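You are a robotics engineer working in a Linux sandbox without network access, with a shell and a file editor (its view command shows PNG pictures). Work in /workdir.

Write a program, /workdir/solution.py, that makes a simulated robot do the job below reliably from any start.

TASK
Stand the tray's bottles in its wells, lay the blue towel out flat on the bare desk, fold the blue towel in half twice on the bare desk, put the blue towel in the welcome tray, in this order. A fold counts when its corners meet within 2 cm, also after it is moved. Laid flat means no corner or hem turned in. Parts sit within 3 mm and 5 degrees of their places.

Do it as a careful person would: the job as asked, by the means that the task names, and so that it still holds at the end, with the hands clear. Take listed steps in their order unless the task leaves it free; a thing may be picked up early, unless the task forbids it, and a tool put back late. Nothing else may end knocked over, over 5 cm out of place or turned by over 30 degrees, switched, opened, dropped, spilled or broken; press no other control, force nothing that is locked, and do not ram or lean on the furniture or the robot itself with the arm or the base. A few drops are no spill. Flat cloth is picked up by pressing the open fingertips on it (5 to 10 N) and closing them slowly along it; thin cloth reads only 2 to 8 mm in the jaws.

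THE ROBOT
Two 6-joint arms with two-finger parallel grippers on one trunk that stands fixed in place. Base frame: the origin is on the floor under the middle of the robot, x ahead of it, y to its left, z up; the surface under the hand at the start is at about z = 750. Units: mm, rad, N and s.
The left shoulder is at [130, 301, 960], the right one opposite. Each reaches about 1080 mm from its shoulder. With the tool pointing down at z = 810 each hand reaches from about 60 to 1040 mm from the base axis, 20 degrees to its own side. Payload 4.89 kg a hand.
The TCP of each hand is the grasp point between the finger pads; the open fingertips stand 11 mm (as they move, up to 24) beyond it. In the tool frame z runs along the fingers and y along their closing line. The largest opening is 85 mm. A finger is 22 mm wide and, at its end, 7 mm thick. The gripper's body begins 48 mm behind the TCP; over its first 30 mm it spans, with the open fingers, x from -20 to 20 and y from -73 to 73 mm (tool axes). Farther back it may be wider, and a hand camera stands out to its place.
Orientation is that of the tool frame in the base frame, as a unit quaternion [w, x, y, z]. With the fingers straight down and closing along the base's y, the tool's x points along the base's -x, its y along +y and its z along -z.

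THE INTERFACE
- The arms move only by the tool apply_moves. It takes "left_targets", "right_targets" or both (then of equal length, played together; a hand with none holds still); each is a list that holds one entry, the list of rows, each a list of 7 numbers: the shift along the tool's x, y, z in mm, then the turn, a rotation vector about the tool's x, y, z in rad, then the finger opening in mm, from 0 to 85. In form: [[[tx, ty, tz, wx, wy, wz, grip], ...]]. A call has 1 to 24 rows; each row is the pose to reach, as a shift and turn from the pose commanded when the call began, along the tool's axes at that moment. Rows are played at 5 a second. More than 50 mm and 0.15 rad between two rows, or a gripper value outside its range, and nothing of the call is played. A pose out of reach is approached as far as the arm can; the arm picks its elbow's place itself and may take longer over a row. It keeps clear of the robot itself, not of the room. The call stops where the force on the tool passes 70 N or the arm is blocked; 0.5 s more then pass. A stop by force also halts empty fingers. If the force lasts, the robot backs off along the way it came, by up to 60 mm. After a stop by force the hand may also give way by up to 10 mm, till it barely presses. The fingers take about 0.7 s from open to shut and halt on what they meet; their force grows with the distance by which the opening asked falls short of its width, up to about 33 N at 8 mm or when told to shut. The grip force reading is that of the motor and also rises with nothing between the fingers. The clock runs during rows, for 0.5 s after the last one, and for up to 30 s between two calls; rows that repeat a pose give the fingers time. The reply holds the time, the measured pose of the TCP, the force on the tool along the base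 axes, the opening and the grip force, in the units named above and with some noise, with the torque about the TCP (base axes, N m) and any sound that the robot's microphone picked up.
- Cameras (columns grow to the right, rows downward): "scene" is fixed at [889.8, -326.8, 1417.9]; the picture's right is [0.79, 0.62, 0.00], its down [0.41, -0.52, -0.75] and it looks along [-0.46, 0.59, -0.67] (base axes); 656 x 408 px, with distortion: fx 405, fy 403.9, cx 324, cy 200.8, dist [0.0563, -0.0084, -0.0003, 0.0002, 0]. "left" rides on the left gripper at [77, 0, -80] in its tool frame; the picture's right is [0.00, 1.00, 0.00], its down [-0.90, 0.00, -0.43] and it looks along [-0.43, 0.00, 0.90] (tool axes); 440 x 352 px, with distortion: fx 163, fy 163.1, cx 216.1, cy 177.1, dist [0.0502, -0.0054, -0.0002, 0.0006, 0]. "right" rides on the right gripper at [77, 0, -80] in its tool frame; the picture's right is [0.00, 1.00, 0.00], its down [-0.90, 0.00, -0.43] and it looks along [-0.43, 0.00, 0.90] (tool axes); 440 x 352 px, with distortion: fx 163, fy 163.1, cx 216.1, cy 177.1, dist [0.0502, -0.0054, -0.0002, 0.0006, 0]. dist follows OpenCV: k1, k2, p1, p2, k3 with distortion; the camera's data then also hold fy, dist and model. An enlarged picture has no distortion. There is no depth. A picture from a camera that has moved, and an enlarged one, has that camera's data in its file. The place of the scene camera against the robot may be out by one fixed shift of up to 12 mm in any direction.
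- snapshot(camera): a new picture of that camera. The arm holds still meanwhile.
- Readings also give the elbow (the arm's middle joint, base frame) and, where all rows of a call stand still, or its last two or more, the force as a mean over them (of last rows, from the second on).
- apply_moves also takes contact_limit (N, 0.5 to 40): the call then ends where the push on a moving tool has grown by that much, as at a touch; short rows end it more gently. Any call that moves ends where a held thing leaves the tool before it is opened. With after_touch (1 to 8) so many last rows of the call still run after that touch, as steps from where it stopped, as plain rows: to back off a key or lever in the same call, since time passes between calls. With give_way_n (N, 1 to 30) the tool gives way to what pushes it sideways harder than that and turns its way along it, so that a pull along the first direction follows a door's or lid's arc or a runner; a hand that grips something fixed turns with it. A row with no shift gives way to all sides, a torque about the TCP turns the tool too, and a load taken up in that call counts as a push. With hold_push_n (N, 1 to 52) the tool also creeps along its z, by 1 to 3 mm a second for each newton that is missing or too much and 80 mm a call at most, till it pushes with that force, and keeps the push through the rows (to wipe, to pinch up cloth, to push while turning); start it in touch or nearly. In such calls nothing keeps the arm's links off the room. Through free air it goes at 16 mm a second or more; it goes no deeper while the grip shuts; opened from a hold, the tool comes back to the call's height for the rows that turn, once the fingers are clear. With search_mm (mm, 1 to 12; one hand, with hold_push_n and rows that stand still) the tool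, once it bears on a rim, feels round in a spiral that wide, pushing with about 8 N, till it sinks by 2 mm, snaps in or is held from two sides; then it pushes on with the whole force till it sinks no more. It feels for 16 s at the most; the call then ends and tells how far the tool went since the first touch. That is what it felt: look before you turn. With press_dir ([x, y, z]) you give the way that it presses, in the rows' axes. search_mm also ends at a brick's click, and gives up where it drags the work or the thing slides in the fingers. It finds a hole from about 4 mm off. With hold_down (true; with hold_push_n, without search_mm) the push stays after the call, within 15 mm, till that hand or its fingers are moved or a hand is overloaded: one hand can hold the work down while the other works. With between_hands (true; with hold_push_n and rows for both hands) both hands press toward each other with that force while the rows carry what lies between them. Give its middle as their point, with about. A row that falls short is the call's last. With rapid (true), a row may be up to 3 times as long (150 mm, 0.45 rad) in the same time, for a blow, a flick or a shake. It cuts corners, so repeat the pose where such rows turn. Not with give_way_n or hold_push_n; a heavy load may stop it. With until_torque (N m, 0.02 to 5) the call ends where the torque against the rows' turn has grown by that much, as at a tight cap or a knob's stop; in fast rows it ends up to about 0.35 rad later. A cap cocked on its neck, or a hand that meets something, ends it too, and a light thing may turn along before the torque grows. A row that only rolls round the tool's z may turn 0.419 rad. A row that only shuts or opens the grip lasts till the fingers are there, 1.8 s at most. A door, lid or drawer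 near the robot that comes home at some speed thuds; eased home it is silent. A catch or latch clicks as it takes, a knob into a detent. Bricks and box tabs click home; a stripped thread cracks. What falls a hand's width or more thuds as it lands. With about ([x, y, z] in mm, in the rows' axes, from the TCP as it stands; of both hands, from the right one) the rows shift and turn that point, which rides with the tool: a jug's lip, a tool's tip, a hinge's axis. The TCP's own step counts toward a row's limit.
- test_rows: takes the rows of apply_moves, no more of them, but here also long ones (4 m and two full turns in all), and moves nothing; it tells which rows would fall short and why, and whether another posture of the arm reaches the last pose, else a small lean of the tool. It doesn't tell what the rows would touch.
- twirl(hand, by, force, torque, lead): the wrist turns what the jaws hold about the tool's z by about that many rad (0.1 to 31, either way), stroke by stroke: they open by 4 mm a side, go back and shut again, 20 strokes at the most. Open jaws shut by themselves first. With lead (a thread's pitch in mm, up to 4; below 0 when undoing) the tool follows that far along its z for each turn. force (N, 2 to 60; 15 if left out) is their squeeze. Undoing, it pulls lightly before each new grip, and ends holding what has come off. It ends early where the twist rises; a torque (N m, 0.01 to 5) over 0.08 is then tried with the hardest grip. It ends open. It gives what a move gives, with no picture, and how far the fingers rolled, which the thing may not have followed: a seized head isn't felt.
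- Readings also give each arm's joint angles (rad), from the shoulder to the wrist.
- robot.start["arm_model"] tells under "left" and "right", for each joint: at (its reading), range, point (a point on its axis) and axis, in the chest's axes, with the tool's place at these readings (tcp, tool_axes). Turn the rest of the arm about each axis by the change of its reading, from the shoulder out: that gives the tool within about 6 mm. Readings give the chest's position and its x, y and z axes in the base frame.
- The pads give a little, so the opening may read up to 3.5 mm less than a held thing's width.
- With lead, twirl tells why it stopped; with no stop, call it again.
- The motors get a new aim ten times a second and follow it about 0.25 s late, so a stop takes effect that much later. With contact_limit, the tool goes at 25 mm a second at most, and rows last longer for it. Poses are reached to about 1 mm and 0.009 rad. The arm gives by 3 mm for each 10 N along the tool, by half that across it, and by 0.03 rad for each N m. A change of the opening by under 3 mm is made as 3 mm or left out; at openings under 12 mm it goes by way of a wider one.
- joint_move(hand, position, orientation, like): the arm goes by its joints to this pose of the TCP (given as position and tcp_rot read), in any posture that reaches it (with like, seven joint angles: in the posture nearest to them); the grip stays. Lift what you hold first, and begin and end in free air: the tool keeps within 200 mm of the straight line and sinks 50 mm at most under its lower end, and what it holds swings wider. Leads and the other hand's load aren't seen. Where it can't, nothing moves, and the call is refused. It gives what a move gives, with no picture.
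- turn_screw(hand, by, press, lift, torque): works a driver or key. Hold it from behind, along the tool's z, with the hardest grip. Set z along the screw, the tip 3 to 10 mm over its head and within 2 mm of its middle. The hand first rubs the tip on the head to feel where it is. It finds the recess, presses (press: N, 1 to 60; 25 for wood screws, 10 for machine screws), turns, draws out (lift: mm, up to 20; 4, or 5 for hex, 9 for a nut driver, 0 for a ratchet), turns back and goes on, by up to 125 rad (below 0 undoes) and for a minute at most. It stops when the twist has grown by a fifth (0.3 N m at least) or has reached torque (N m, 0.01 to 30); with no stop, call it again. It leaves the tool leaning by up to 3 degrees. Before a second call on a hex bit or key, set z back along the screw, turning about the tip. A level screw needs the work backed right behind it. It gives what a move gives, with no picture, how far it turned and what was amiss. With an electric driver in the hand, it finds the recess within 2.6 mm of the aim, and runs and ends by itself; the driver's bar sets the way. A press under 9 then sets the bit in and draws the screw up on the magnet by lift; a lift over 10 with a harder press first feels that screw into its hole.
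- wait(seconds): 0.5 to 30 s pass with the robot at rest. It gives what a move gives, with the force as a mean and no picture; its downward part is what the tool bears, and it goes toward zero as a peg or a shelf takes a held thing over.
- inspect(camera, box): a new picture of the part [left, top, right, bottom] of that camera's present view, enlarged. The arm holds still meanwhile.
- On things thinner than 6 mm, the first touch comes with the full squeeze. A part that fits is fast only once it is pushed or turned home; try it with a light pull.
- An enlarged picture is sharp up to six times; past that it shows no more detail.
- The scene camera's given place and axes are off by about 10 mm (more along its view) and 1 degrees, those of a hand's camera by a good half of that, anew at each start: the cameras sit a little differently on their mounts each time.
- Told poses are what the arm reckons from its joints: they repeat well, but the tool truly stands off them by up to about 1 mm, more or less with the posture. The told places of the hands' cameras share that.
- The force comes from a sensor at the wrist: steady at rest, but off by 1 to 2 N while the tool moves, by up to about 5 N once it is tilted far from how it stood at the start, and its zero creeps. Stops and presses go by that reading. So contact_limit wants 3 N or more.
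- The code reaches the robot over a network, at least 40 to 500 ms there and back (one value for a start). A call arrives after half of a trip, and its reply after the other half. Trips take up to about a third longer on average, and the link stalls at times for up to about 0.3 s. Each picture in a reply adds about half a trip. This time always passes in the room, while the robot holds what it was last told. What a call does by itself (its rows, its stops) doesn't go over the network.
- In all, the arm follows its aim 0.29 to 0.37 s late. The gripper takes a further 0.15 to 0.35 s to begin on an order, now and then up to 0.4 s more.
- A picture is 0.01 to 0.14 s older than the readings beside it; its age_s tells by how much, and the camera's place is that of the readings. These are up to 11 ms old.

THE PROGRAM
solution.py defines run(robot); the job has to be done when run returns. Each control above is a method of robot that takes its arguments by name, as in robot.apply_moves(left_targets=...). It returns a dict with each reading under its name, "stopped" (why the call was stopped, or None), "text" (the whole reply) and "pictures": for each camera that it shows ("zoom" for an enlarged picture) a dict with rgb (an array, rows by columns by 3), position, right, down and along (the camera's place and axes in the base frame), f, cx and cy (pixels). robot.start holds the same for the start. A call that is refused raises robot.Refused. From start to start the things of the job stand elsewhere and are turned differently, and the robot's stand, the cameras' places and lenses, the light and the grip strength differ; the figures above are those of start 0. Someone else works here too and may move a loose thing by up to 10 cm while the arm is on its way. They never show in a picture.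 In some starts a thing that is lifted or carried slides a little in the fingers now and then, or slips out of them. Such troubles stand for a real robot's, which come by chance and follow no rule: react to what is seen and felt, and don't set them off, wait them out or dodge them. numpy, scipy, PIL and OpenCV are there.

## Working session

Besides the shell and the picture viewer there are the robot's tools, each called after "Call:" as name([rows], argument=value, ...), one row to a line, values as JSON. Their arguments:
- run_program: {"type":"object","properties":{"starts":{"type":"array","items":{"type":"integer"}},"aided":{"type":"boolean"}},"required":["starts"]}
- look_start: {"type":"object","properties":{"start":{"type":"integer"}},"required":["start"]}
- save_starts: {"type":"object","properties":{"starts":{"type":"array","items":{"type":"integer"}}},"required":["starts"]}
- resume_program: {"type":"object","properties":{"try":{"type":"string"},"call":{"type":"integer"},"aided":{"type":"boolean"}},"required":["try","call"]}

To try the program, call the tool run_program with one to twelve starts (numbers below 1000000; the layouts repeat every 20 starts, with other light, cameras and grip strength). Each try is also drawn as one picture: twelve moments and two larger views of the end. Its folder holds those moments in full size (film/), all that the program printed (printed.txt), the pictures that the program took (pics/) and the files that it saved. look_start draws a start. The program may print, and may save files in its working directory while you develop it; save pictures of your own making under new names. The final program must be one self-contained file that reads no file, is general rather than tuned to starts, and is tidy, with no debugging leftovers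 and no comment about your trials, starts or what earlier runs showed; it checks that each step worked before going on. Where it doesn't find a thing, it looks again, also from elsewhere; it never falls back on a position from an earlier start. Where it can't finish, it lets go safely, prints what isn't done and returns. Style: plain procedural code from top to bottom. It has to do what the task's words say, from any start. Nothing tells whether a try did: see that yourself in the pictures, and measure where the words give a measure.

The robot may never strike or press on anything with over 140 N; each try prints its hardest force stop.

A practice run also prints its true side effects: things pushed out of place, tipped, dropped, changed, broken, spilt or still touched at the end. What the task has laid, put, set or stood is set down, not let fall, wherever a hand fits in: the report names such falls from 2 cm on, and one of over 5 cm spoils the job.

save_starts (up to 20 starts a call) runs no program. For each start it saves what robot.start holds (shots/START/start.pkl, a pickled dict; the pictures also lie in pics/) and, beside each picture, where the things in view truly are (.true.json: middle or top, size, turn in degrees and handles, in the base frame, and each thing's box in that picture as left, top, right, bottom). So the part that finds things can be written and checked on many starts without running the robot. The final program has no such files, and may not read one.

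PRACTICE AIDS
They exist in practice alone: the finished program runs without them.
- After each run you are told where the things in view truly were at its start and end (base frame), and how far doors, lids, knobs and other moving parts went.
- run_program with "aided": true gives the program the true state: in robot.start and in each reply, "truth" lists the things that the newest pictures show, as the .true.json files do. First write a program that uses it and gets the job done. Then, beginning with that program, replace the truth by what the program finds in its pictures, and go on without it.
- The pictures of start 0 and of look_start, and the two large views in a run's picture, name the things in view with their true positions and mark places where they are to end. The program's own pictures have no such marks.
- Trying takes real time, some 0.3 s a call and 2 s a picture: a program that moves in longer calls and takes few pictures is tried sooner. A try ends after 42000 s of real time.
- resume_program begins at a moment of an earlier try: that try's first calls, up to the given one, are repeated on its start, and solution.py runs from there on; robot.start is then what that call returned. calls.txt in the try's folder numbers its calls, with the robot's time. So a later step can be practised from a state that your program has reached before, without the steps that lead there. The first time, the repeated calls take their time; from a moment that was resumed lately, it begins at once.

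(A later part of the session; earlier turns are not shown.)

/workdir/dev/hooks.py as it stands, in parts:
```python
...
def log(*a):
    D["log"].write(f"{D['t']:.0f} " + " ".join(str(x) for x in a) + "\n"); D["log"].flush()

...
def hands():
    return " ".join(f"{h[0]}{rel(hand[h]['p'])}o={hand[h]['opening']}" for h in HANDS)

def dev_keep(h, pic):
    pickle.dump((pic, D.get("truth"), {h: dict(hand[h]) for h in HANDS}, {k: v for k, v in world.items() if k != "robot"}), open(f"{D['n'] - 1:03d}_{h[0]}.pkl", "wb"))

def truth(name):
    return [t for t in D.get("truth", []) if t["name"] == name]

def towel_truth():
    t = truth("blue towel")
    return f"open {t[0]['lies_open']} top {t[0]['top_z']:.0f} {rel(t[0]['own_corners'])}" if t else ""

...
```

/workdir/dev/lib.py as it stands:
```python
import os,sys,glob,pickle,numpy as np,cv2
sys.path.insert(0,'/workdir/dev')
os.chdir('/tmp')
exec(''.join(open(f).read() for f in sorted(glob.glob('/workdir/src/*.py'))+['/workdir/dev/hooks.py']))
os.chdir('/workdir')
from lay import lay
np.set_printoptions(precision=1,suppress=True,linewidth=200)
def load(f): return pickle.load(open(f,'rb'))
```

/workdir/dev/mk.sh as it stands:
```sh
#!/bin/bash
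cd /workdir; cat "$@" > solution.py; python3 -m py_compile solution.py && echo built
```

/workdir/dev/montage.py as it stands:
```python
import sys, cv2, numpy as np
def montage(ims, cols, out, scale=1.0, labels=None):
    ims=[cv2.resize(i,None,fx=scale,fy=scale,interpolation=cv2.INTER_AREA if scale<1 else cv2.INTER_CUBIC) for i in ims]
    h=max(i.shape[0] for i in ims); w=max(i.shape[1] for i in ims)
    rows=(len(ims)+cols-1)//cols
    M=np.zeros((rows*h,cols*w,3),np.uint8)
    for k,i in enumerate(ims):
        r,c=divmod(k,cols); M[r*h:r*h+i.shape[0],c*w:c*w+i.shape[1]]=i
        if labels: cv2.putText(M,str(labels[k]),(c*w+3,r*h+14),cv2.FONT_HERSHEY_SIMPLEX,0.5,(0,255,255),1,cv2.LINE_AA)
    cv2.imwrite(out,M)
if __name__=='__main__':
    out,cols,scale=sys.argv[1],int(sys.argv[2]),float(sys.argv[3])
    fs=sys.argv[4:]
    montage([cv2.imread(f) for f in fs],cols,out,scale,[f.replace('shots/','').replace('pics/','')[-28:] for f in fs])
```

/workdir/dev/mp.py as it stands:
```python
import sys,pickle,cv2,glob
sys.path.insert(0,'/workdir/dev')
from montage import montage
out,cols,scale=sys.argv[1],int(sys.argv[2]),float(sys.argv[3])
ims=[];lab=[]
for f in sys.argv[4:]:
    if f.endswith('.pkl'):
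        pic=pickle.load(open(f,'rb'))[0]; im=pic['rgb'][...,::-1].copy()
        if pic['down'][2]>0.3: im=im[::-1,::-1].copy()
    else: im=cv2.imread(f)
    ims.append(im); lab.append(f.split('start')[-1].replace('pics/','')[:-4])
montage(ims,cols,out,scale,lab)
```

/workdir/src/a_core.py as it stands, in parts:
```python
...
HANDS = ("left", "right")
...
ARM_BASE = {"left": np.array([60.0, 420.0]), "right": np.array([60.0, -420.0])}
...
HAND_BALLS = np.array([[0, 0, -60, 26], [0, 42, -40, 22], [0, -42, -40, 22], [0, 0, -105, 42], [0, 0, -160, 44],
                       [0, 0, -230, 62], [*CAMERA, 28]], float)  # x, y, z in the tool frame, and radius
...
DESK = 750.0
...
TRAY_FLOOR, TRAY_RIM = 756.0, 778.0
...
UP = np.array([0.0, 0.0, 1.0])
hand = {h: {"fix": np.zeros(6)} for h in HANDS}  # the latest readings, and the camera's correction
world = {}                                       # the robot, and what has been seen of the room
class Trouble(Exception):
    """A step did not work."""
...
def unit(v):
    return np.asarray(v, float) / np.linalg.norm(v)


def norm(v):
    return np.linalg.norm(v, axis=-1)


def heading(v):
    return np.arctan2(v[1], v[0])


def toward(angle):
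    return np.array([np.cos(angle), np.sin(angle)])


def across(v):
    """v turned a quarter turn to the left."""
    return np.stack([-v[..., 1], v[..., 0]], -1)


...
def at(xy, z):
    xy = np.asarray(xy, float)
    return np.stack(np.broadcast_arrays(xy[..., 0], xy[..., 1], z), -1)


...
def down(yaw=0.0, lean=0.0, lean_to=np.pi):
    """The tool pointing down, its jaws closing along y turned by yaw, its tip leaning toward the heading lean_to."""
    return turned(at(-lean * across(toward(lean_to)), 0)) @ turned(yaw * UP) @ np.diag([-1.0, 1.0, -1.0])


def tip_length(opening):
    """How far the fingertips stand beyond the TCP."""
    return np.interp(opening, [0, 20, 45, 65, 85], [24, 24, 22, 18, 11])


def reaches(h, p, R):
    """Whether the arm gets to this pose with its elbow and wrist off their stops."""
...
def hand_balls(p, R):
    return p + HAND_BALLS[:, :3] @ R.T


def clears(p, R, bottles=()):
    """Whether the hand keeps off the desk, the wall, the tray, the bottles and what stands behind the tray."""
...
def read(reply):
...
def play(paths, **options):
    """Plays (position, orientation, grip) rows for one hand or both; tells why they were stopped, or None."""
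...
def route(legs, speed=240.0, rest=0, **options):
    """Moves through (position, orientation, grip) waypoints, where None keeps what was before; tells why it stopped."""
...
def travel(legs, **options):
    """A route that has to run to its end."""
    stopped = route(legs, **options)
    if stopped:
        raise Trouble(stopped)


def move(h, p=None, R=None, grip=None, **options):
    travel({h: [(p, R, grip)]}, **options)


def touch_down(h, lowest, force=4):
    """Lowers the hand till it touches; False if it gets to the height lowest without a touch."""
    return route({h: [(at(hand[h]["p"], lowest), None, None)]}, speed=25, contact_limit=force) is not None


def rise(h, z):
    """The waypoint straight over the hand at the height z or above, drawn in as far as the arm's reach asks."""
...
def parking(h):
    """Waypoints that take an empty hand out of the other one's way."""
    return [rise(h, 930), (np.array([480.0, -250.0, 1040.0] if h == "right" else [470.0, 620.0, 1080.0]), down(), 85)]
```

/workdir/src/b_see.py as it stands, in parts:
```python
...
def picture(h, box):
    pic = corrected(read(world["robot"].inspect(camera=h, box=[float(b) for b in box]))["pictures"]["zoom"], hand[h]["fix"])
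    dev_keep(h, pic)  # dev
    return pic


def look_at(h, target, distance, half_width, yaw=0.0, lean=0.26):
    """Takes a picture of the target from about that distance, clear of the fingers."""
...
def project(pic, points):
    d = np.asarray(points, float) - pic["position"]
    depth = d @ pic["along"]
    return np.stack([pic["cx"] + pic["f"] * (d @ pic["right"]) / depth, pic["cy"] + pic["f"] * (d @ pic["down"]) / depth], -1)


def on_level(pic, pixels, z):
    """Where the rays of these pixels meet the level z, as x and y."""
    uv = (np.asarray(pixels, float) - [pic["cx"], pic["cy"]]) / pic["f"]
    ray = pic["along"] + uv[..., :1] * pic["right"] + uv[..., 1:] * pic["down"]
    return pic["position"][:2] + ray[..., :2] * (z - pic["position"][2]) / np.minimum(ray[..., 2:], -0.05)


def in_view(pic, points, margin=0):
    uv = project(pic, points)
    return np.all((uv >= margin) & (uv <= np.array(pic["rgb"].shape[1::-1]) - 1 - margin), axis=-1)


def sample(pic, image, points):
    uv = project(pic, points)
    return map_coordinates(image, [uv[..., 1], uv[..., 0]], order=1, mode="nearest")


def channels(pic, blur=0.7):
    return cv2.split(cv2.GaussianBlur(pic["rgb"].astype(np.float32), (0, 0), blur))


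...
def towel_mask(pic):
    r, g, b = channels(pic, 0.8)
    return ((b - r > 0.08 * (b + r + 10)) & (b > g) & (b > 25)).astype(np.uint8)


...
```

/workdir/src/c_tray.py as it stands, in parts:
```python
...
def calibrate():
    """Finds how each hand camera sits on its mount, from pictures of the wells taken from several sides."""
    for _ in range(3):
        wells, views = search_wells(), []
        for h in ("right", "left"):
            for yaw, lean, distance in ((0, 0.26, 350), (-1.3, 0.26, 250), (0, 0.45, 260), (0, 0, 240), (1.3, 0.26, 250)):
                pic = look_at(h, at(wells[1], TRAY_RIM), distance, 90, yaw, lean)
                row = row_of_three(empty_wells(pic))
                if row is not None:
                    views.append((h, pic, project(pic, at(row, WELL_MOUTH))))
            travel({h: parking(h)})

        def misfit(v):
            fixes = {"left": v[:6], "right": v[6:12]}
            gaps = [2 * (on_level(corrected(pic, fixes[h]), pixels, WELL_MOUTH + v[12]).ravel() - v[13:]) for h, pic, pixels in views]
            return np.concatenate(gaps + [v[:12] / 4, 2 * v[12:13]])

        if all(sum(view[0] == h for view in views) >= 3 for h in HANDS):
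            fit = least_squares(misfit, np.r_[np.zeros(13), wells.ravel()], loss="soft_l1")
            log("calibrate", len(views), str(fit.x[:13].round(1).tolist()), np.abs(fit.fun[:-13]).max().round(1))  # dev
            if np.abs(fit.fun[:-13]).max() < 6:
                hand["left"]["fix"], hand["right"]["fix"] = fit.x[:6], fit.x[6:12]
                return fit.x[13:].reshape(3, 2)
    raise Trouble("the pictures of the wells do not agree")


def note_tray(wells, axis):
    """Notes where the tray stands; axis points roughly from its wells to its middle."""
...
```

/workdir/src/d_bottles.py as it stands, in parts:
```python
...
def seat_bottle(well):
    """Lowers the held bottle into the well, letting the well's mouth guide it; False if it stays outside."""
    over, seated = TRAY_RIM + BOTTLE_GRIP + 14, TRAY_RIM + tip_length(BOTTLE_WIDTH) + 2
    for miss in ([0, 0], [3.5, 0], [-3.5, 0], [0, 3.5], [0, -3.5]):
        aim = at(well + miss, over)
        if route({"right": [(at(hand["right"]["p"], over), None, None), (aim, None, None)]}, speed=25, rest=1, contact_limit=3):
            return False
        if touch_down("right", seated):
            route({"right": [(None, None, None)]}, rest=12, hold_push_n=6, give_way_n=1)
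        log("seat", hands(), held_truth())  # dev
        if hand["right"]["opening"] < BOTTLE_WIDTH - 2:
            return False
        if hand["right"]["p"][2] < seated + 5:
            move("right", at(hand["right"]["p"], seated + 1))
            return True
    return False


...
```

Call:
run_program(starts=[17,1,2,10,18,11], aided=true)

```text
start 17: the program ran to its end; ended at 145 s after 84 calls; force stops 0; side effects: none; picture: runs/015_start17/film.png
truly, at the start (base frame, mm): welcome tray middle [580.0, 159.0, 764.0], turned 94.0 degrees; mouthwash bottle middle [607.0, 55.0, 798.0], turned 94.0 degrees; mouthwash bottle middle [557.0, 124.0, 798.0], turned 94.0 degrees; mouthwash bottle middle [592.0, 199.0, 798.0], turned 94.0 degrees; blue towel middle [618.0, 460.0, 771.0], its own corners [[625.0, 508.0, 753.0], [696.0, 398.0, 753.0], [622.0, 340.0, 755.0], [516.0, 547.0, 753.0]], 29% lying open; bare desk top [665.0, 294.0, 750.0], turned -90.0 degrees; welcome tray top [582.0, 126.0, 756.0], turned 94.0 degrees; white box middle [863.0, 50.0, 825.0], turned -93.0 degrees
truly, at the end (base frame, mm): welcome tray middle [580.0, 159.0, 764.0], turned 94.0 degrees; mouthwash bottle middle [507.0, 285.0, 798.0], turned 100.0 degrees; mouthwash bottle middle [571.0, 290.0, 798.0], turned 100.0 degrees; mouthwash bottle middle [635.0, 294.0, 798.0], turned 86.0 degrees; blue towel middle [618.0, 460.0, 771.0], its own corners [[625.0, 508.0, 753.0], [696.0, 398.0, 753.0], [622.0, 340.0, 755.0], [516.0, 547.0, 753.0]], 29% lying open; bare desk top [665.0, 294.0, 750.0], turned -90.0 degrees; welcome tray top [582.0, 126.0, 756.0], turned 94.0 degrees
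ok

start 1: the program ran to its end; ended at 134 s after 82 calls; force stops 0; side effects: none; picture: runs/015_start1/film.png
truly, at the start (base frame, mm): welcome tray middle [497.0, 210.0, 764.0], turned -94.0 degrees; mouthwash bottle middle [485.0, 316.0, 798.0], turned -94.0 degrees; mouthwash bottle middle [525.0, 241.0, 798.0], turned -94.0 degrees; mouthwash bottle middle [479.0, 172.0, 798.0], turned -94.0 degrees; blue towel middle [519.0, 466.0, 772.0], its own corners [[527.0, 509.0, 753.0], [595.0, 401.0, 753.0], [514.0, 347.0, 790.0], [412.0, 546.0, 753.0]], 30% lying open; bare desk top [565.0, 294.0, 750.0], turned -90.0 degrees; welcome tray top [500.0, 243.0, 756.0], turned -94.0 degrees; white box middle [763.0, 50.0, 825.0], turned -93.0 degrees
truly, at the end (base frame, mm): welcome tray middle [497.0, 210.0, 764.0], turned -94.0 degrees; mouthwash bottle middle [423.0, 84.0, 798.0], turned -104.0 degrees; mouthwash bottle middle [486.0, 79.0, 798.0], turned -87.0 degrees; mouthwash bottle middle [551.0, 74.0, 798.0], turned -101.0 degrees; blue towel middle [519.0, 466.0, 772.0], its own corners [[527.0, 509.0, 753.0], [595.0, 401.0, 753.0], [514.0, 347.0, 790.0], [412.0, 546.0, 753.0]], 30% lying open; bare desk top [565.0, 294.0, 750.0], turned -90.0 degrees; welcome tray top [500.0, 243.0, 756.0], turned -94.0 degrees
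ok

start 2: the program ran to its end; ended at 189 s after 106 calls; force stops 0; side effects: none; picture: runs/015_start2/film.png
truly, at the start (base frame, mm): welcome tray middle [623.0, 103.0, 764.0], turned -93.0 degrees; mouthwash bottle middle [609.0, 209.0, 798.0], turned -93.0 degrees; mouthwash bottle middle [650.0, 135.0, 798.0], turned -93.0 degrees; mouthwash bottle middle [606.0, 65.0, 798.0], turned -93.0 degrees; blue towel middle [659.0, 470.0, 771.0], its own corners [[663.0, 517.0, 753.0], [739.0, 413.0, 753.0], [665.0, 345.0, 756.0], [552.0, 554.0, 753.0]], 30% lying open; bare desk top [715.0, 294.0, 750.0], turned -90.0 degrees; welcome tray top [625.0, 136.0, 756.0], turned -93.0 degrees
truly, at the end (base frame, mm): welcome tray middle [623.0, 103.0, 764.0], turned -93.0 degrees; mouthwash bottle middle [551.0, -25.0, 798.0], turned -102.0 degrees; mouthwash bottle middle [615.0, -28.0, 798.0], turned -85.0 degrees; mouthwash bottle middle [679.0, -32.0, 798.0], turned -139.0 degrees; blue towel middle [659.0, 470.0, 771.0], its own corners [[663.0, 517.0, 753.0], [739.0, 413.0, 753.0], [665.0, 345.0, 756.0], [552.0, 554.0, 753.0]], 30% lying open; bare desk top [715.0, 294.0, 750.0], turned -90.0 degrees; welcome tray top [625.0, 136.0, 756.0], turned -93.0 degrees
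ok

start 10: the program ran to its end; ended at 139 s after 82 calls; force stops 0; side effects: none; picture: runs/015_start10/film.png
truly, at the start (base frame, mm): welcome tray middle [641.0, 37.0, 764.0], turned -94.0 degrees; mouthwash bottle middle [628.0, 143.0, 798.0], turned -94.0 degrees; mouthwash bottle middle [668.0, 68.0, 798.0], turned -94.0 degrees; mouthwash bottle middle [623.0, -1.0, 798.0], turned -94.0 degrees; blue towel middle [680.0, 340.0, 770.0], its own corners [[684.0, 387.0, 753.0], [760.0, 283.0, 753.0], [686.0, 214.0, 756.0], [574.0, 422.0, 753.0]], 30% lying open; bare desk top [715.0, 144.0, 750.0], turned -90.0 degrees; welcome tray top [643.0, 70.0, 756.0], turned -94.0 degrees; white box middle [912.0, -100.0, 825.0], turned -93.0 degrees
truly, at the end (base frame, mm): welcome tray middle [641.0, 37.0, 764.0], turned -94.0 degrees; mouthwash bottle middle [568.0, -90.0, 798.0], turned -101.0 degrees; mouthwash bottle middle [631.0, -95.0, 798.0], turned -86.0 degrees; mouthwash bottle middle [695.0, -99.0, 798.0], turned -99.0 degrees; blue towel middle [680.0, 340.0, 770.0], its own corners [[684.0, 387.0, 753.0], [760.0, 283.0, 753.0], [686.0, 214.0, 756.0], [574.0, 422.0, 753.0]], 30% lying open; bare desk top [715.0, 144.0, 750.0], turned -90.0 degrees; welcome tray top [643.0, 70.0, 756.0], turned -94.0 degrees
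ok

start 18: the program ran to its end; ended at 191 s after 104 calls; force stops 0; side effects: none; picture: runs/015_start18/film.png
truly, at the start (base frame, mm): welcome tray middle [558.0, -6.0, 764.0], turned 93.0 degrees; mouthwash bottle middle [583.0, -110.0, 798.0], turned 93.0 degrees; mouthwash bottle middle [534.0, -40.0, 798.0], turned 93.0 degrees; mouthwash bottle middle [571.0, 34.0, 798.0], turned 93.0 degrees; blue towel middle [585.0, 377.0, 771.0], its own corners [[588.0, 424.0, 753.0], [656.0, 312.0, 753.0], [591.0, 261.0, 754.0], [476.0, 460.0, 753.0]], 28% lying open; bare desk top [615.0, 194.0, 750.0], turned -90.0 degrees; welcome tray top [559.0, -39.0, 756.0], turned 93.0 degrees
truly, at the end (base frame, mm): welcome tray middle [557.0, -7.0, 764.0], turned 93.0 degrees; mouthwash bottle middle [486.0, 121.0, 798.0], turned 99.0 degrees; mouthwash bottle middle [549.0, 125.0, 798.0], turned 106.0 degrees; mouthwash bottle middle [614.0, 128.0, 798.0], turned 85.0 degrees; blue towel middle [585.0, 377.0, 771.0], its own corners [[588.0, 424.0, 753.0], [656.0, 312.0, 753.0], [591.0, 261.0, 754.0], [476.0, 460.0, 753.0]], 28% lying open; bare desk top [615.0, 194.0, 750.0], turned -90.0 degrees; welcome tray top [559.0, -39.0, 756.0], turned 93.0 degrees
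ok

start 11: the program ran to its end; ended at 31 s after 17 calls; force stops 0; side effects: none; picture: runs/015_start11/film.png
truly, at the start (base frame, mm): welcome tray middle [497.0, -68.0, 764.0], turned -94.0 degrees; mouthwash bottle middle [484.0, 38.0, 798.0], turned -94.0 degrees; mouthwash bottle middle [524.0, -37.0, 798.0], turned -94.0 degrees; mouthwash bottle middle [479.0, -106.0, 798.0], turned -94.0 degrees; blue towel middle [510.0, 312.0, 770.0], its own corners [[518.0, 358.0, 753.0], [584.0, 251.0, 754.0], [512.0, 190.0, 762.0], [403.0, 392.0, 753.0]], 31% lying open; bare desk top [565.0, 144.0, 750.0], turned -90.0 degrees; welcome tray top [499.0, -35.0, 756.0], turned -94.0 degrees; white box middle [762.0, -100.0, 825.0], turned -93.0 degrees; thick USB cable middle [870.0, 116.0, 759.0]
truly, at the end (base frame, mm): welcome tray middle [497.0, -68.0, 764.0], turned -94.0 degrees; mouthwash bottle middle [484.0, 38.0, 798.0], turned -94.0 degrees; mouthwash bottle middle [524.0, -37.0, 798.0], turned -94.0 degrees; mouthwash bottle middle [479.0, -106.0, 798.0], turned -94.0 degrees; blue towel middle [510.0, 312.0, 770.0], its own corners [[518.0, 358.0, 753.0], [584.0, 251.0, 754.0], [512.0, 190.0, 762.0], [403.0, 392.0, 753.0]], 31% lying open; bare desk top [565.0, 144.0, 750.0], turned -90.0 degrees; welcome tray top [499.0, -35.0, 756.0], turned -94.0 degrees; white box middle [762.0, -100.0, 825.0], turned -93.0 degrees
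trouble a hand fell short
```

```bash
cd /workdir; for s in 2 18; do cut -c1-170 runs/015_start$s/log.txt; echo; done; grep -h "held [0-9N]\|seat\|STOP" runs/015_start{17,1,10}/log.txt | cut -c1-120; cat runs/015_start11/log.txt; tail -3 runs/015_start11/calls.txt
```

```text
43 calibrate 10 [-0.6, -0.3, 0.2, -1.5, 3.4, 5.8, -0.0, 0.9, -0.4, 1.0, 4.3, -12.5, -1.1] 1.8
53 desk 491.1456858089871 933.6737571797028 273.6737571797028
56 tray [126,-302] loose [[115,-210],[118,-66],[159,-141]] empty 3 wellerr [0.8 2.2] | z798 t0 w238 | z798 t0 w167 | z798 t0 w94
67 grip l[-21,344,1080]o=85.1 r[115,-210,799]o=30.0
69 well seen [array([-0.3, -0. ])] l[-21,344,1080]o=85.1 r[192,-250,853]o=30.0
69 held 42.0 held [ 0. -0. -1.] tilt 0
90 tray [126,-302] loose [[118,-66],[132,-188],[159,-141]] empty 3 wellerr [0.6 1.6] | z798 t0 w238 | z798 t0 w166 | z798 t0 w116
101 grip l[-21,345,1081]o=85.1 r[132,-188,799]o=29.7
104 well seen [array([ 0.2, -0.3])] l[-21,345,1081]o=85.1 r[191,-249,899]o=29.7
104 held 43.0 held [-0.  0. -2.] tilt 0
116 seat l[-21,345,1081]o=85.1 r[189,-307,802]o=29.7 held [-0. -0. -2.] tilt 0
124 tray [126,-303] loose [[118,-66],[159,-142]] empty 2 wellerr [1.  0.7] | z798 t0 w238 | z798 t0 w166 | z798 t0 w1
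134 grip l[-21,344,1081]o=85.1 r[160,-141,799]o=29.7
137 well seen [array([-1.5,  0.1])] l[-21,344,1081]o=85.1 r[130,-247,854]o=29.7
137 held 43.0 held [-1.  0. -2.] tilt 0
147 seat l[-21,344,1081]o=85.1 r[125,-304,802]o=29.7 held [-0. -0. -2.] tilt 0
155 tray [125,-304] loose [[118,-66]] empty 1 wellerr [0.4 0.5] | z798 t0 w238 | z798 t0 w1 | z798 t0 w0
165 grip l[-21,345,1081]o=85.1 r[118,-66,799]o=30.0
168 well seen [array([-2.4,  0.3])] l[-21,344,1080]o=85.1 r[67,-243,854]o=29.7
168 held 44.0 held [-1. -0. -1.] tilt 0
178 seat l[-21,344,1081]o=85.1 r[61,-300,802]o=29.7 held [-1. -0. -1.] tilt 0
186 tray [124,-302] loose  empty 0 wellerr [-0.7  0.2] | z798 t0 w2 | z798 t0 w1 | z798 t0 w0
189 end

45 calibrate 10 [-1.4, 0.2, 0.2, -1.3, -1.9, -4.4, 0.4, 1.8, -1.1, -2.8, -0.6, -0.7, -0.1] 1.3
56 desk 395.30045119768886 833.0987495238958 165.09874952389583
58 tray [154,-39] loose [[140,-203],[176,-129],[189,-273]] empty 3 wellerr [-1.2 -2.3] | z798 t0 w238 | z798 t0 w167 | z798 t0 w94
70 grip l[75,457,1080]o=85.0 r[176,-129,799]o=29.7
72 well seen [array([0.2, 0.2])] l[75,457,1080]o=85.0 r[221,-92,854]o=29.7
72 held 44.0 held [-1. -0. -1.] tilt 0
82 seat l[75,457,1080]o=85.0 r[219,-34,802]o=29.7 held [-0. -0. -1.] tilt 1
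90 tray [155,-42] loose [[140,-206],[190,-275]] empty 2 wellerr [-1.  -2.1] | z798 t0 w238 | z798 t0 w167 | z798 t0 w0
102 grip l[75,455,1080]o=85.0 r[140,-204,798]o=30.1
104 well seen [array([-1.1,  1.1])] l[75,455,1080]o=85.0 r[159,-97,856]o=22.0
104 held 47.0 held [ -3. -13. -56.] tilt 20
122 tray [154,-41] loose [[159,-162],[189,-275]] empty 2 wellerr [-1.2 -1.9] | z798 t0 w238 | z798 t0 w123 | z798 t0 w0
134 grip l[74,456,1080]o=85.0 r[158,-161,800]o=29.7
136 well seen [array([-0.8,  0.8])] l[73,456,1080]o=85.0 r[158,-98,853]o=29.7
136 held 42.0 held [ 0. -0. -1.] tilt 0
146 seat l[73,456,1080]o=85.0 r[155,-39,802]o=29.7 held [ 0. -1. -2.] tilt 0
154 tray [153,-40] loose [[189,-275]] empty 1 wellerr [-1.7 -1.6] | z798 t0 w238 | z798 t0 w1 | z798 t0 w0
165 grip l[74,456,1080]o=85.0 r[188,-275,799]o=30.1
169 well seen [array([-2.2,  1.3])] l[74,456,1080]o=85.0 r[95,-102,854]o=30.1
169 held 42.0 held [-0. -0. -0.] tilt 1
179 seat l[73,456,1080]o=85.0 r[90,-44,802]o=30.1 held [ 0.  0. -1.] tilt 0
187 tray [153,-39] loose  empty 0 wellerr [-1.6 -0.4] | z798 t0 w1 | z798 t0 w1 | z798 t0 w1
191 end

67 held 44.0 held [-1.  1. -2.] tilt 0
76 seat l[27,291,1080]o=85.2 r[193,-37,803]o=29.6 held [-0.  0. -2.] tilt 0
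96 held 42.0 held [ 0.  1. -1.] tilt 1
103 seat l[28,290,1080]o=85.2 r[128,-42,804]o=30.0 held [-0.  0. -1.] tilt 1
124 held 42.0 held [-0.  0. -1.] tilt 0
134 seat l[27,290,1080]o=85.2 r[65,-46,801]o=30.0 held [-1.  0. -1.] tilt 0
64 held 41.0 held [ 0.  0. -1.] tilt 1
70 seat l[129,237,1079]o=85.3 r[210,-308,803]o=29.6 held [-0.  0. -1.] tilt 1
90 held 42.0 held [-1. -0. -1.] tilt 1
97 seat l[129,237,1079]o=85.3 r[146,-304,803]o=29.6 held [-1.  0. -1.] tilt 0
117 held 43.0 held [-0. -0. -2.] tilt 0
124 seat l[129,237,1079]o=85.3 r[83,-299,803]o=29.6 held [-0.  0. -3.] tilt 0
67 held 41.0 held [-0.  1. -2.] tilt 1
74 seat l[-21,411,1080]o=85.1 r[205,-308,803]o=30.1 held [-1. -0. -1.] tilt 0
94 held 41.0 held [-2.  0. -2.] tilt 0
101 seat l[-21,410,1080]o=85.1 r[141,-305,803]o=29.6 held [-1. -0. -1.] tilt 0
122 held 41.0 held [-1. -0. -1.] tilt 1
128 seat l[-21,411,1080]o=85.1 r[79,-300,803]o=30.1 held [-2.  0. -1.] tilt 1
31 end
15 28.7 s apply_moves
16 28.9 s inspect
17 31.1 s apply_moves
```

```bash
cd /workdir; python3 - <<'E'
s=open('src/a_core.py').read()
s=s.replace('''    return [rise(h, 930), (np.array([480.0, -250.0, 1040.0] if h == "right" else [470.0, 620.0, 1080.0]), down(), 85)]''',
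'''    p = [460, world.get("tray_end", -220) - 280, 1040] if h == "right" else [470, 620, 1080]
    return [rise(h, 930), (np.array(p, float), down(), 85)]''')
open('src/a_core.py','w').write(s)
s=open('src/d_bottles.py').read()
s=s.replace('''        aim = at(well + miss, over)
        if route({"right": [(at(hand["right"]["p"], over), None, None), (aim, None, None)]}, speed=25, rest=1, contact_limit=3):
            return False
''','''        travel({"right": [rise("right", over), (at(well + miss, max(over, hand["right"]["p"][2])), None, None)]}, speed=80, rest=1)
''')
open('src/d_bottles.py','w').write(s)
s=open('src/c_tray.py').read()
s=s.replace('''                pic = look_at(h, at(wells[1], TRAY_RIM), distance, 90, yaw, lean)
''','''                try:
                    pic = look_at(h, at(wells[1], TRAY_RIM), distance, 90, yaw, lean)
                except Trouble:
                    continue
''')
open('src/c_tray.py','w').write(s)
E
python3 - <<'E'
exec(open('/workdir/dev/lib.py').read())
from montage import montage
ims=[];lab=[]
for s in (0,1,3,6,11,18):
    pic,T,_=load(f'runs/008_start{s}/01_heap.pkl')
    t=[t for t in T if t['name']=='blue towel'][0]; oc=np.array(t['own_corners'])
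    c=np.array(t['centre'][:2]); g=at(c+np.stack(np.meshgrid(np.arange(-150,150,.7),np.arange(-150,150,.7),indexing='ij'),-1),754)
    im=np.dstack([sample(pic,ch,g) for ch in channels(pic,0.3)[::-1]]); im=np.clip(im*200/np.percentile(im,98),0,255).astype(np.uint8).copy()
    for k,o in enumerate(oc):
        q=(on_level(pic,project(pic,o),754)-c+150)/.7
        cv2.circle(im,(int(q[1]),int(q[0])),4,(0,0,255),1); cv2.putText(im,str(k),(int(q[1])+5,int(q[0])),0,0.5,(0,0,255))
    ims.append(im); lab.append(str(s))
montage(ims,3,'view/a.png',1,lab)
E
```

```text
(no output)
```

View /workdir/view/a.png

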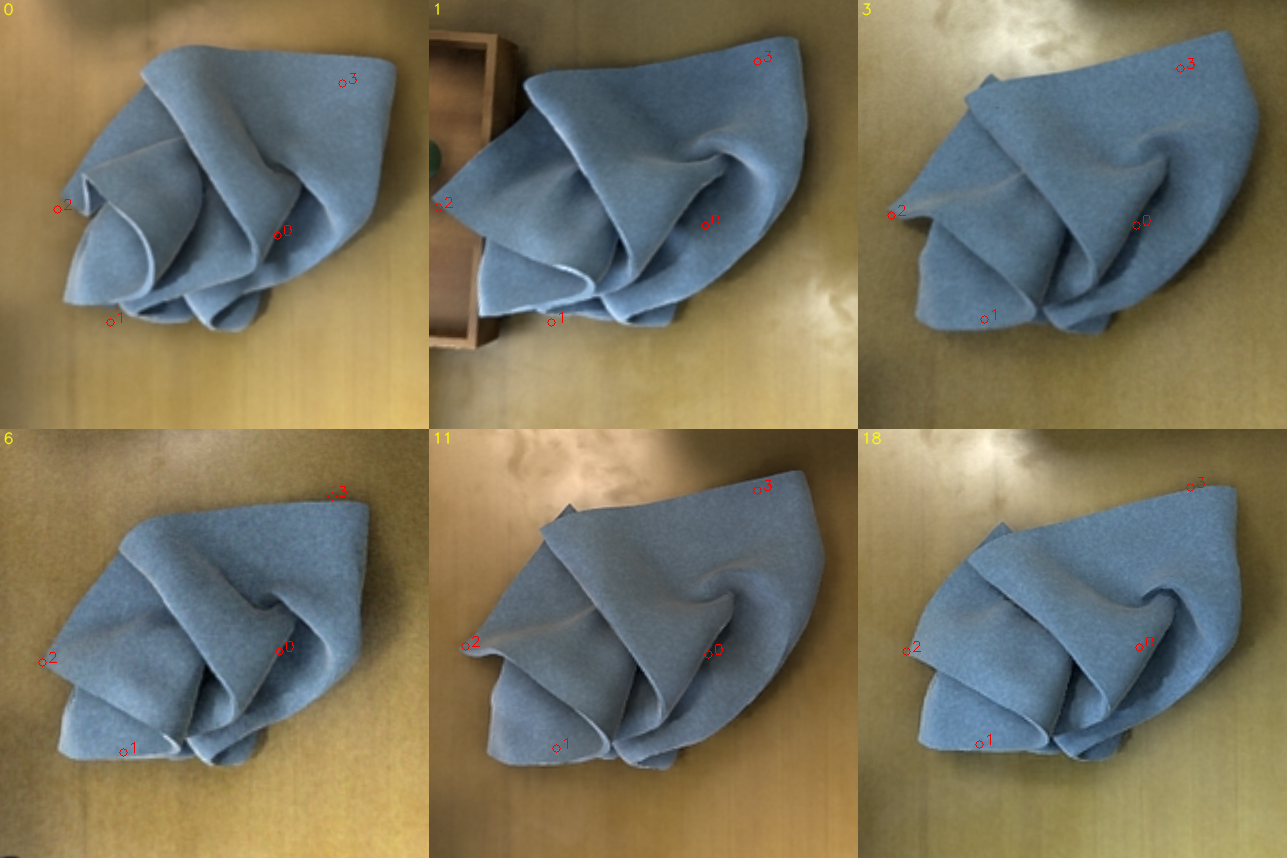

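```bash
cd /workdir; cat > src/e_cloth.py <<'E'


# ---------------------------------------------------------------- seeing the towel

def on_desk(depth, side):
    """The point so far behind the desk's front edge and so far to the left of the tray."""
    return np.array([world["front"] + depth, world["tray_end"] + side])


def area(outline):
    return cv2.contourArea(outline.astype(np.float32), True)


def towel_outline(pic, z=DESK + 4):
    """The outline of the largest blue patch, anticlockwise on the level z with a point every 2 mm, or None."""
    r, _, b = channels(pic)
    near = cv2.dilate(towel_mask(pic), np.ones((5, 5)))
    blueness = cv2.resize(np.where(near, (b - r) / (b + r + 10), -0.2), None, fx=3, fy=3)
    contours = cv2.findContours((blueness > 0.03).astype(np.uint8), cv2.RETR_EXTERNAL, cv2.CHAIN_APPROX_NONE)[0]
    largest = max(contours, key=cv2.contourArea, default=None)
    if largest is None or len(largest) < 200:
        return None
    points = gaussian_filter1d(on_level(pic, (largest[:, 0] - 1) / 3, z), 2, axis=0, mode="wrap")
    points = points if area(points) > 0 else points[::-1]
    way = np.r_[0, np.cumsum(norm(np.diff(points, axis=0)))]
    return np.stack([np.interp(np.arange(0, way[-1], 2.0), way, c) for c in points.T], -1)


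def survey():
    """A picture of the whole towel from above, and its outline."""
    middle = on_desk(200, 220)
    for attempt in range(6):
        travel({"left": [rise("left", 880), (at(middle + [25, 0], min(1070 + 30 * attempt, 1150)), down(0, 0.15), 85)]}, rest=1)
        pic = picture("left", [85, 20, 355, 236])
        outline = towel_outline(pic)
        log("survey", None if outline is None else round(area(outline) / 1000), towel_truth())  # dev
        if outline is not None and in_view(pic, at(outline, DESK + 4), 3).all():
            return pic, outline
        middle = on_desk(200, (0, 400)[attempt % 2]) if outline is None else np.clip(outline.mean(0), on_desk(60, -200), on_desk(300, 400))
    raise Trouble("the towel was not found")


# ---------------------------------------------------------------- handling the towel

HOLD_YAW = {"left": np.pi / 2, "right": -np.pi / 2}  # the jaws close along x and the cameras face each other


def pinch_poses(h, point, yaw, width, freedom=0.0):
    """The (cost, position, orientation) of each way to put both fingertips on this point, about this yaw, best first."""
    poses = []
    for twist, lean in product(np.arange(-5, 6) * 0.26, np.arange(-6, 7) * 0.15):
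        R = down(yaw + twist, lean, yaw + twist)
        p = at(point, DESK + 11 * abs(np.sin(lean))) - tip_length(width) * R[:, 2]
        if abs(twist) <= freedom and reaches(h, p, R) and reaches(h, p + 75 * UP, R) and clears(p, R):
            poses.append((2 * abs(twist) + abs(lean), p, R))
    return sorted(poses, key=lambda pose: pose[0])


def hands_apart(left, right):
    gaps = norm(hand_balls(*left)[:, None] - hand_balls(*right)) - HAND_BALLS[:, 3] - HAND_BALLS[:, 3:]
    return gaps.min() > 25


def pair_poses(right, left, width, freedom=0.0):
    """Poses for both hands that pinch these points across the line between them, or None."""
    yaw = heading(left - right)
    rights, lefts = pinch_poses("right", right, yaw - np.pi, width, freedom), pinch_poses("left", left, yaw, width, freedom)
    for r, l in sorted(product(rights[:25], lefts[:25]), key=lambda pair: pair[0][0] + pair[1][0]):
        if hands_apart(l[1:], r[1:]):
            return {"left": l[1:], "right": r[1:]}
    return None


def pinch(poses, width):
    """Presses the open fingertips on the cloth and shuts them along it."""
    travel({h: [rise(h, 900), (p + 75 * UP, R, width), (p + 25 * UP, None, None)] for h, (p, R) in poses.items()})
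    for h, (p, R) in poses.items():
        touch_down(h, p[2] - 10)
        openings = [width, width, *np.linspace(width - 4, 0, 8), 0]
        play({h: [(hand[h]["p"], R, opening) for opening in openings]}, hold_push_n=7, press_dir=(-R[2]).tolist())
        move(h, hand[h]["p"] + 6 * UP)
    log("pinch", hands())  # dev
    check_held(poses)


def check_held(hands):
    if any(hand[h]["opening"] < 1.2 for h in hands):
        raise Trouble("the towel is not in the jaws")


def hold_pose(h, p):
    """How a hand holds the towel at this point: upright, or leaning outward as far as its reach asks."""
    for lean in np.arange(0.15 * (h == "right"), 1.0, 0.05):
        R = down(HOLD_YAW[h], lean, heading(p[:2] - ARM_BASE[h]))
        if reaches(h, p + 12 * unit(at(p[:2] - ARM_BASE[h], 0)), R):
            break
    return p, R, None


def carry(paths, speed=120, **options):
    """Takes the held towel through these points."""
    travel({h: [hold_pose(h, p) for p in path] for h, path in paths.items()}, speed=speed, **options)
    check_held(paths)


def let_go(hands, width, away):
    travel({h: [(None, None, width)] for h in hands}, rest=3)
    travel({h: [(hand[h]["p"] + away, None, None)] for h in hands}, speed=80)
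    if "right" in hands:
        travel({"right": parking("right")})
E
cat > dev/r_common.py <<'E'

def setup(robot, s=None):
    world["robot"] = robot
    read(robot.start)
    for h in HANDS:
        hand[h]["grip"] = 85 if hand[h]["opening"] > 12 else 0
    read(robot.snapshot(camera="scene"))
    desk = truth("bare desk")[0]["top"]
    tr = [t for t in truth("welcome tray") if "centre" in t][0]
    u = toward(np.radians(tr["yaw"]))
    v = across(u) * np.sign(across(u)[0])
    note_tray(np.array([tr["centre"][:2] + 132 * u + k * 63 * v for k in (-1, 0, 1)]), -u)
    world.update(front=desk[0] - 225, wall=desk[1] + 642, behind=(world["tray"]["high"][0] + 10, world["tray"]["high"][1] - 30))

def true_corners():
    return np.array(truth("blue towel")[0]["own_corners"])

def quad(P):
    return [P[np.argmax(P @ d)] for d in ([-1, -1], [-1, 1], [1, 1], [1, -1])]   # NR NL FL FR

def scene(tag):
    pic = read(world["robot"].inspect(camera="scene", box=[300, 60, 600, 300]))["pictures"]["zoom"]
    dev_keep("s", pic); log(tag, hands(), towel_truth())
E
cat > dev/r_mid.py <<'E'

def run(robot):
    setup(robot)
    pic, P = survey()
    NR, NL, FL, FR = true_corners()[[np.argmax(true_corners()[:, :2] @ d) for d in ([-1, -1], [-1, 1], [1, 1], [1, -1])], :2]
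    r, l = (NR + FR) / 2, (NL + FL) / 2
    u = unit(l - r)
    pinch(pair_poses(r + 18 * u, l - 18 * u, 36), 36)
    ys = {h: hand[h]["p"][1] for h in HANDS}
    w = norm(l - r) - 36
    ys["left"] = ys["right"] + w
    carry({h: [at(hand[h]["p"], 960)] for h in HANDS})
    scene("up")
    carry({h: [np.array([world["front"] + X, ys[h], z]) for X, z in ((-33, 960), (-33, 835), (130, 815), (215, 790))] for h in HANDS})
    scene("laid")
    let_go(HANDS, 36, [15, 0, 45])
    pic, P = survey()
    NR, NL, FL, FR = quad(P)
    c = true_corners()[:, :2]
    mid = (P[:, 0].min() + P[:, 0].max()) / 2, c[:, 1].mean()
    pinch({"left": pinch_poses("left", np.array(mid), 0, 64)[0][1:]}, 64)
    move("left", at(hand["left"]["p"], 1010), speed=120)
    scene("up2")
    y = hand["left"]["p"][1]
    carry({"left": [np.array([world["front"] + X, y, z]) for X, z in ((-33, 1010), (-33, 835), (170, 820), (265, 795))]})
    scene("laid2")
    let_go(["left"], 50, [15, 0, 45])
    pic, P = survey()
E
dev/mk.sh src/*.py dev/hooks.py dev/r_common.py dev/r_mid.py
```

```text
built
```

Call:
resume_program(try="008_start8", call=67, aided=true)

```text
start 8: the program ran to its end; ended at 235 s after 33 calls; force stops 0; side effects: none; picture: runs/016_start8/film.png
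truly, at the start (base frame, mm): welcome tray middle [587.0, 2.0, 764.0], turned -92.0 degrees; mouthwash bottle middle [570.0, 108.0, 798.0], turned -92.0 degrees; mouthwash bottle middle [613.0, 35.0, 798.0], turned -92.0 degrees; mouthwash bottle middle [571.0, -36.0, 798.0], turned -92.0 degrees; blue towel middle [620.0, 375.0, 772.0], its own corners [[626.0, 423.0, 753.0], [694.0, 312.0, 753.0], [633.0, 253.0, 771.0], [517.0, 467.0, 753.0]], 30% lying open; bare desk top [665.0, 194.0, 750.0], turned -90.0 degrees; welcome tray top [588.0, 35.0, 756.0], turned -92.0 degrees
truly, at the end (base frame, mm): welcome tray middle [587.0, 2.0, 764.0], turned -92.0 degrees; mouthwash bottle middle [570.0, 108.0, 798.0], turned -92.0 degrees; mouthwash bottle middle [613.0, 35.0, 798.0], turned -92.0 degrees; mouthwash bottle middle [571.0, -36.0, 798.0], turned -92.0 degrees; blue towel middle [639.0, 396.0, 763.0], its own corners [[535.0, 326.0, 763.0], [552.0, 331.0, 753.0], [538.0, 344.0, 757.0], [536.0, 336.0, 761.0]], 27% lying open; bare desk top [665.0, 194.0, 750.0], turned -90.0 degrees; welcome tray top [588.0, 35.0, 756.0], turned -92.0 degrees
```

Call:
resume_program(try="008_start3", call=113, aided=true)

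```text
start 3: the program ran to its end; ended at 351 s after 33 calls; force stops 0; side effects: none; picture: runs/017_start3/film.png
truly, at the start (base frame, mm): welcome tray middle [647.0, 2.0, 764.0], turned -94.0 degrees; mouthwash bottle middle [633.0, 108.0, 798.0], turned -94.0 degrees; mouthwash bottle middle [673.0, 34.0, 798.0], turned -94.0 degrees; mouthwash bottle middle [629.0, -36.0, 798.0], turned -94.0 degrees; blue towel middle [664.0, 366.0, 770.0], its own corners [[672.0, 411.0, 753.0], [738.0, 304.0, 753.0], [665.0, 242.0, 761.0], [562.0, 442.0, 753.0]], 30% lying open; bare desk top [715.0, 194.0, 750.0], turned -90.0 degrees; welcome tray top [649.0, 35.0, 756.0], turned -94.0 degrees; white box middle [912.0, -50.0, 825.0], turned -93.0 degrees
truly, at the end (base frame, mm): welcome tray middle [647.0, 2.0, 764.0], turned -94.0 degrees; mouthwash bottle middle [633.0, 108.0, 798.0], turned -94.0 degrees; mouthwash bottle middle [673.0, 34.0, 798.0], turned -94.0 degrees; mouthwash bottle middle [629.0, -36.0, 798.0], turned -94.0 degrees; blue towel middle [681.0, 391.0, 763.0], its own corners [[587.0, 307.0, 756.0], [601.0, 324.0, 753.0], [584.0, 336.0, 756.0], [581.0, 322.0, 757.0]], 27% lying open; bare desk top [715.0, 194.0, 750.0], turned -90.0 degrees; welcome tray top [649.0, 35.0, 756.0], turned -94.0 degrees
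```

```bash
cd /workdir; cat runs/016_start8/log.txt runs/017_start3/log.txt | cut -c1-220; python3 dev/mp.py view/a.png 4 0.75 runs/016_start8/*.pkl runs/017_start3/*.pkl; ls runs/016_start8/*.pkl
```

```text
170 survey 114 open 0.99 top 760 [[58,416,753],[79,18,755],[371,33,753],[354,422,758]]
187 pinch l[205,401,780]o=4.1 r[223,45,780]o=4.1
190 up l[205,401,960]o=4.1 r[223,45,960]o=4.1 open 0.12 top 951 [[202,423,803],[229,30,806],[246,28,806],[217,420,803]]
197 laid l[215,402,790]o=4.1 r[216,45,790]o=4.1 open 0.48 top 780 [[83,423,758],[91,27,761],[100,24,753],[87,421,753]]
207 survey 58 open 0.49 top 781 [[84,423,758],[91,27,761],[99,24,753],[88,421,753]]
216 pinch l[151,223,784]o=9.2 r[20,-279,1040]o=85.3
219 up2 l[152,224,1011]o=9.2 r[20,-279,1040]o=85.3 open 0.08 top 1015 [[78,228,822],[87,204,820],[101,219,810],[94,226,812]]
228 laid2 l[266,225,795]o=8.9 r[20,-279,1040]o=85.3 open 0.24 top 799 [[95,156,763],[112,160,753],[98,173,757],[96,165,761]]
234 survey 32 open 0.27 top 782 [[95,155,763],[112,160,753],[98,173,757],[96,165,761]]
282 survey 119 open 0.99 top 757 [[68,426,753],[82,27,754],[376,41,753],[364,431,753]]
304 pinch l[214,411,782]o=5.1 r[227,49,780]o=4.0
306 up l[214,410,960]o=5.1 r[226,49,960]o=4.0 open 0.13 top 948 [[219,430,802],[229,34,801],[252,33,805],[227,428,801]]
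313 laid l[215,407,790]o=5.1 r[214,48,791]o=4.0 open 0.49 top 778 [[83,426,758],[90,30,760],[99,26,753],[88,423,753]]
324 survey 60 open 0.49 top 781 [[83,426,758],[89,30,760],[99,26,753],[88,423,753]]
333 pinch l[151,225,784]o=9.6 r[-31,-279,1040]o=84.8
336 up2 l[150,225,1010]o=9.1 r[-31,-279,1040]o=84.8 open 0.1 top 1014 [[48,244,827],[85,211,818],[92,229,804],[70,235,809]]
344 laid2 l[264,226,796]o=8.8 r[-31,-279,1041]o=84.8 open 0.26 top 796 [[97,133,756],[112,150,753],[94,162,756],[91,148,757]]
351 survey 34 open 0.27 top 791 [[97,133,756],[111,150,753],[94,162,756],[91,148,757]]
runs/016_start8/003_l.pkl
runs/016_start8/012_s.pkl
runs/016_start8/015_s.pkl
runs/016_start8/020_l.pkl
runs/016_start8/026_s.pkl
runs/016_start8/029_s.pkl
runs/016_start8/033_l.pkl
```

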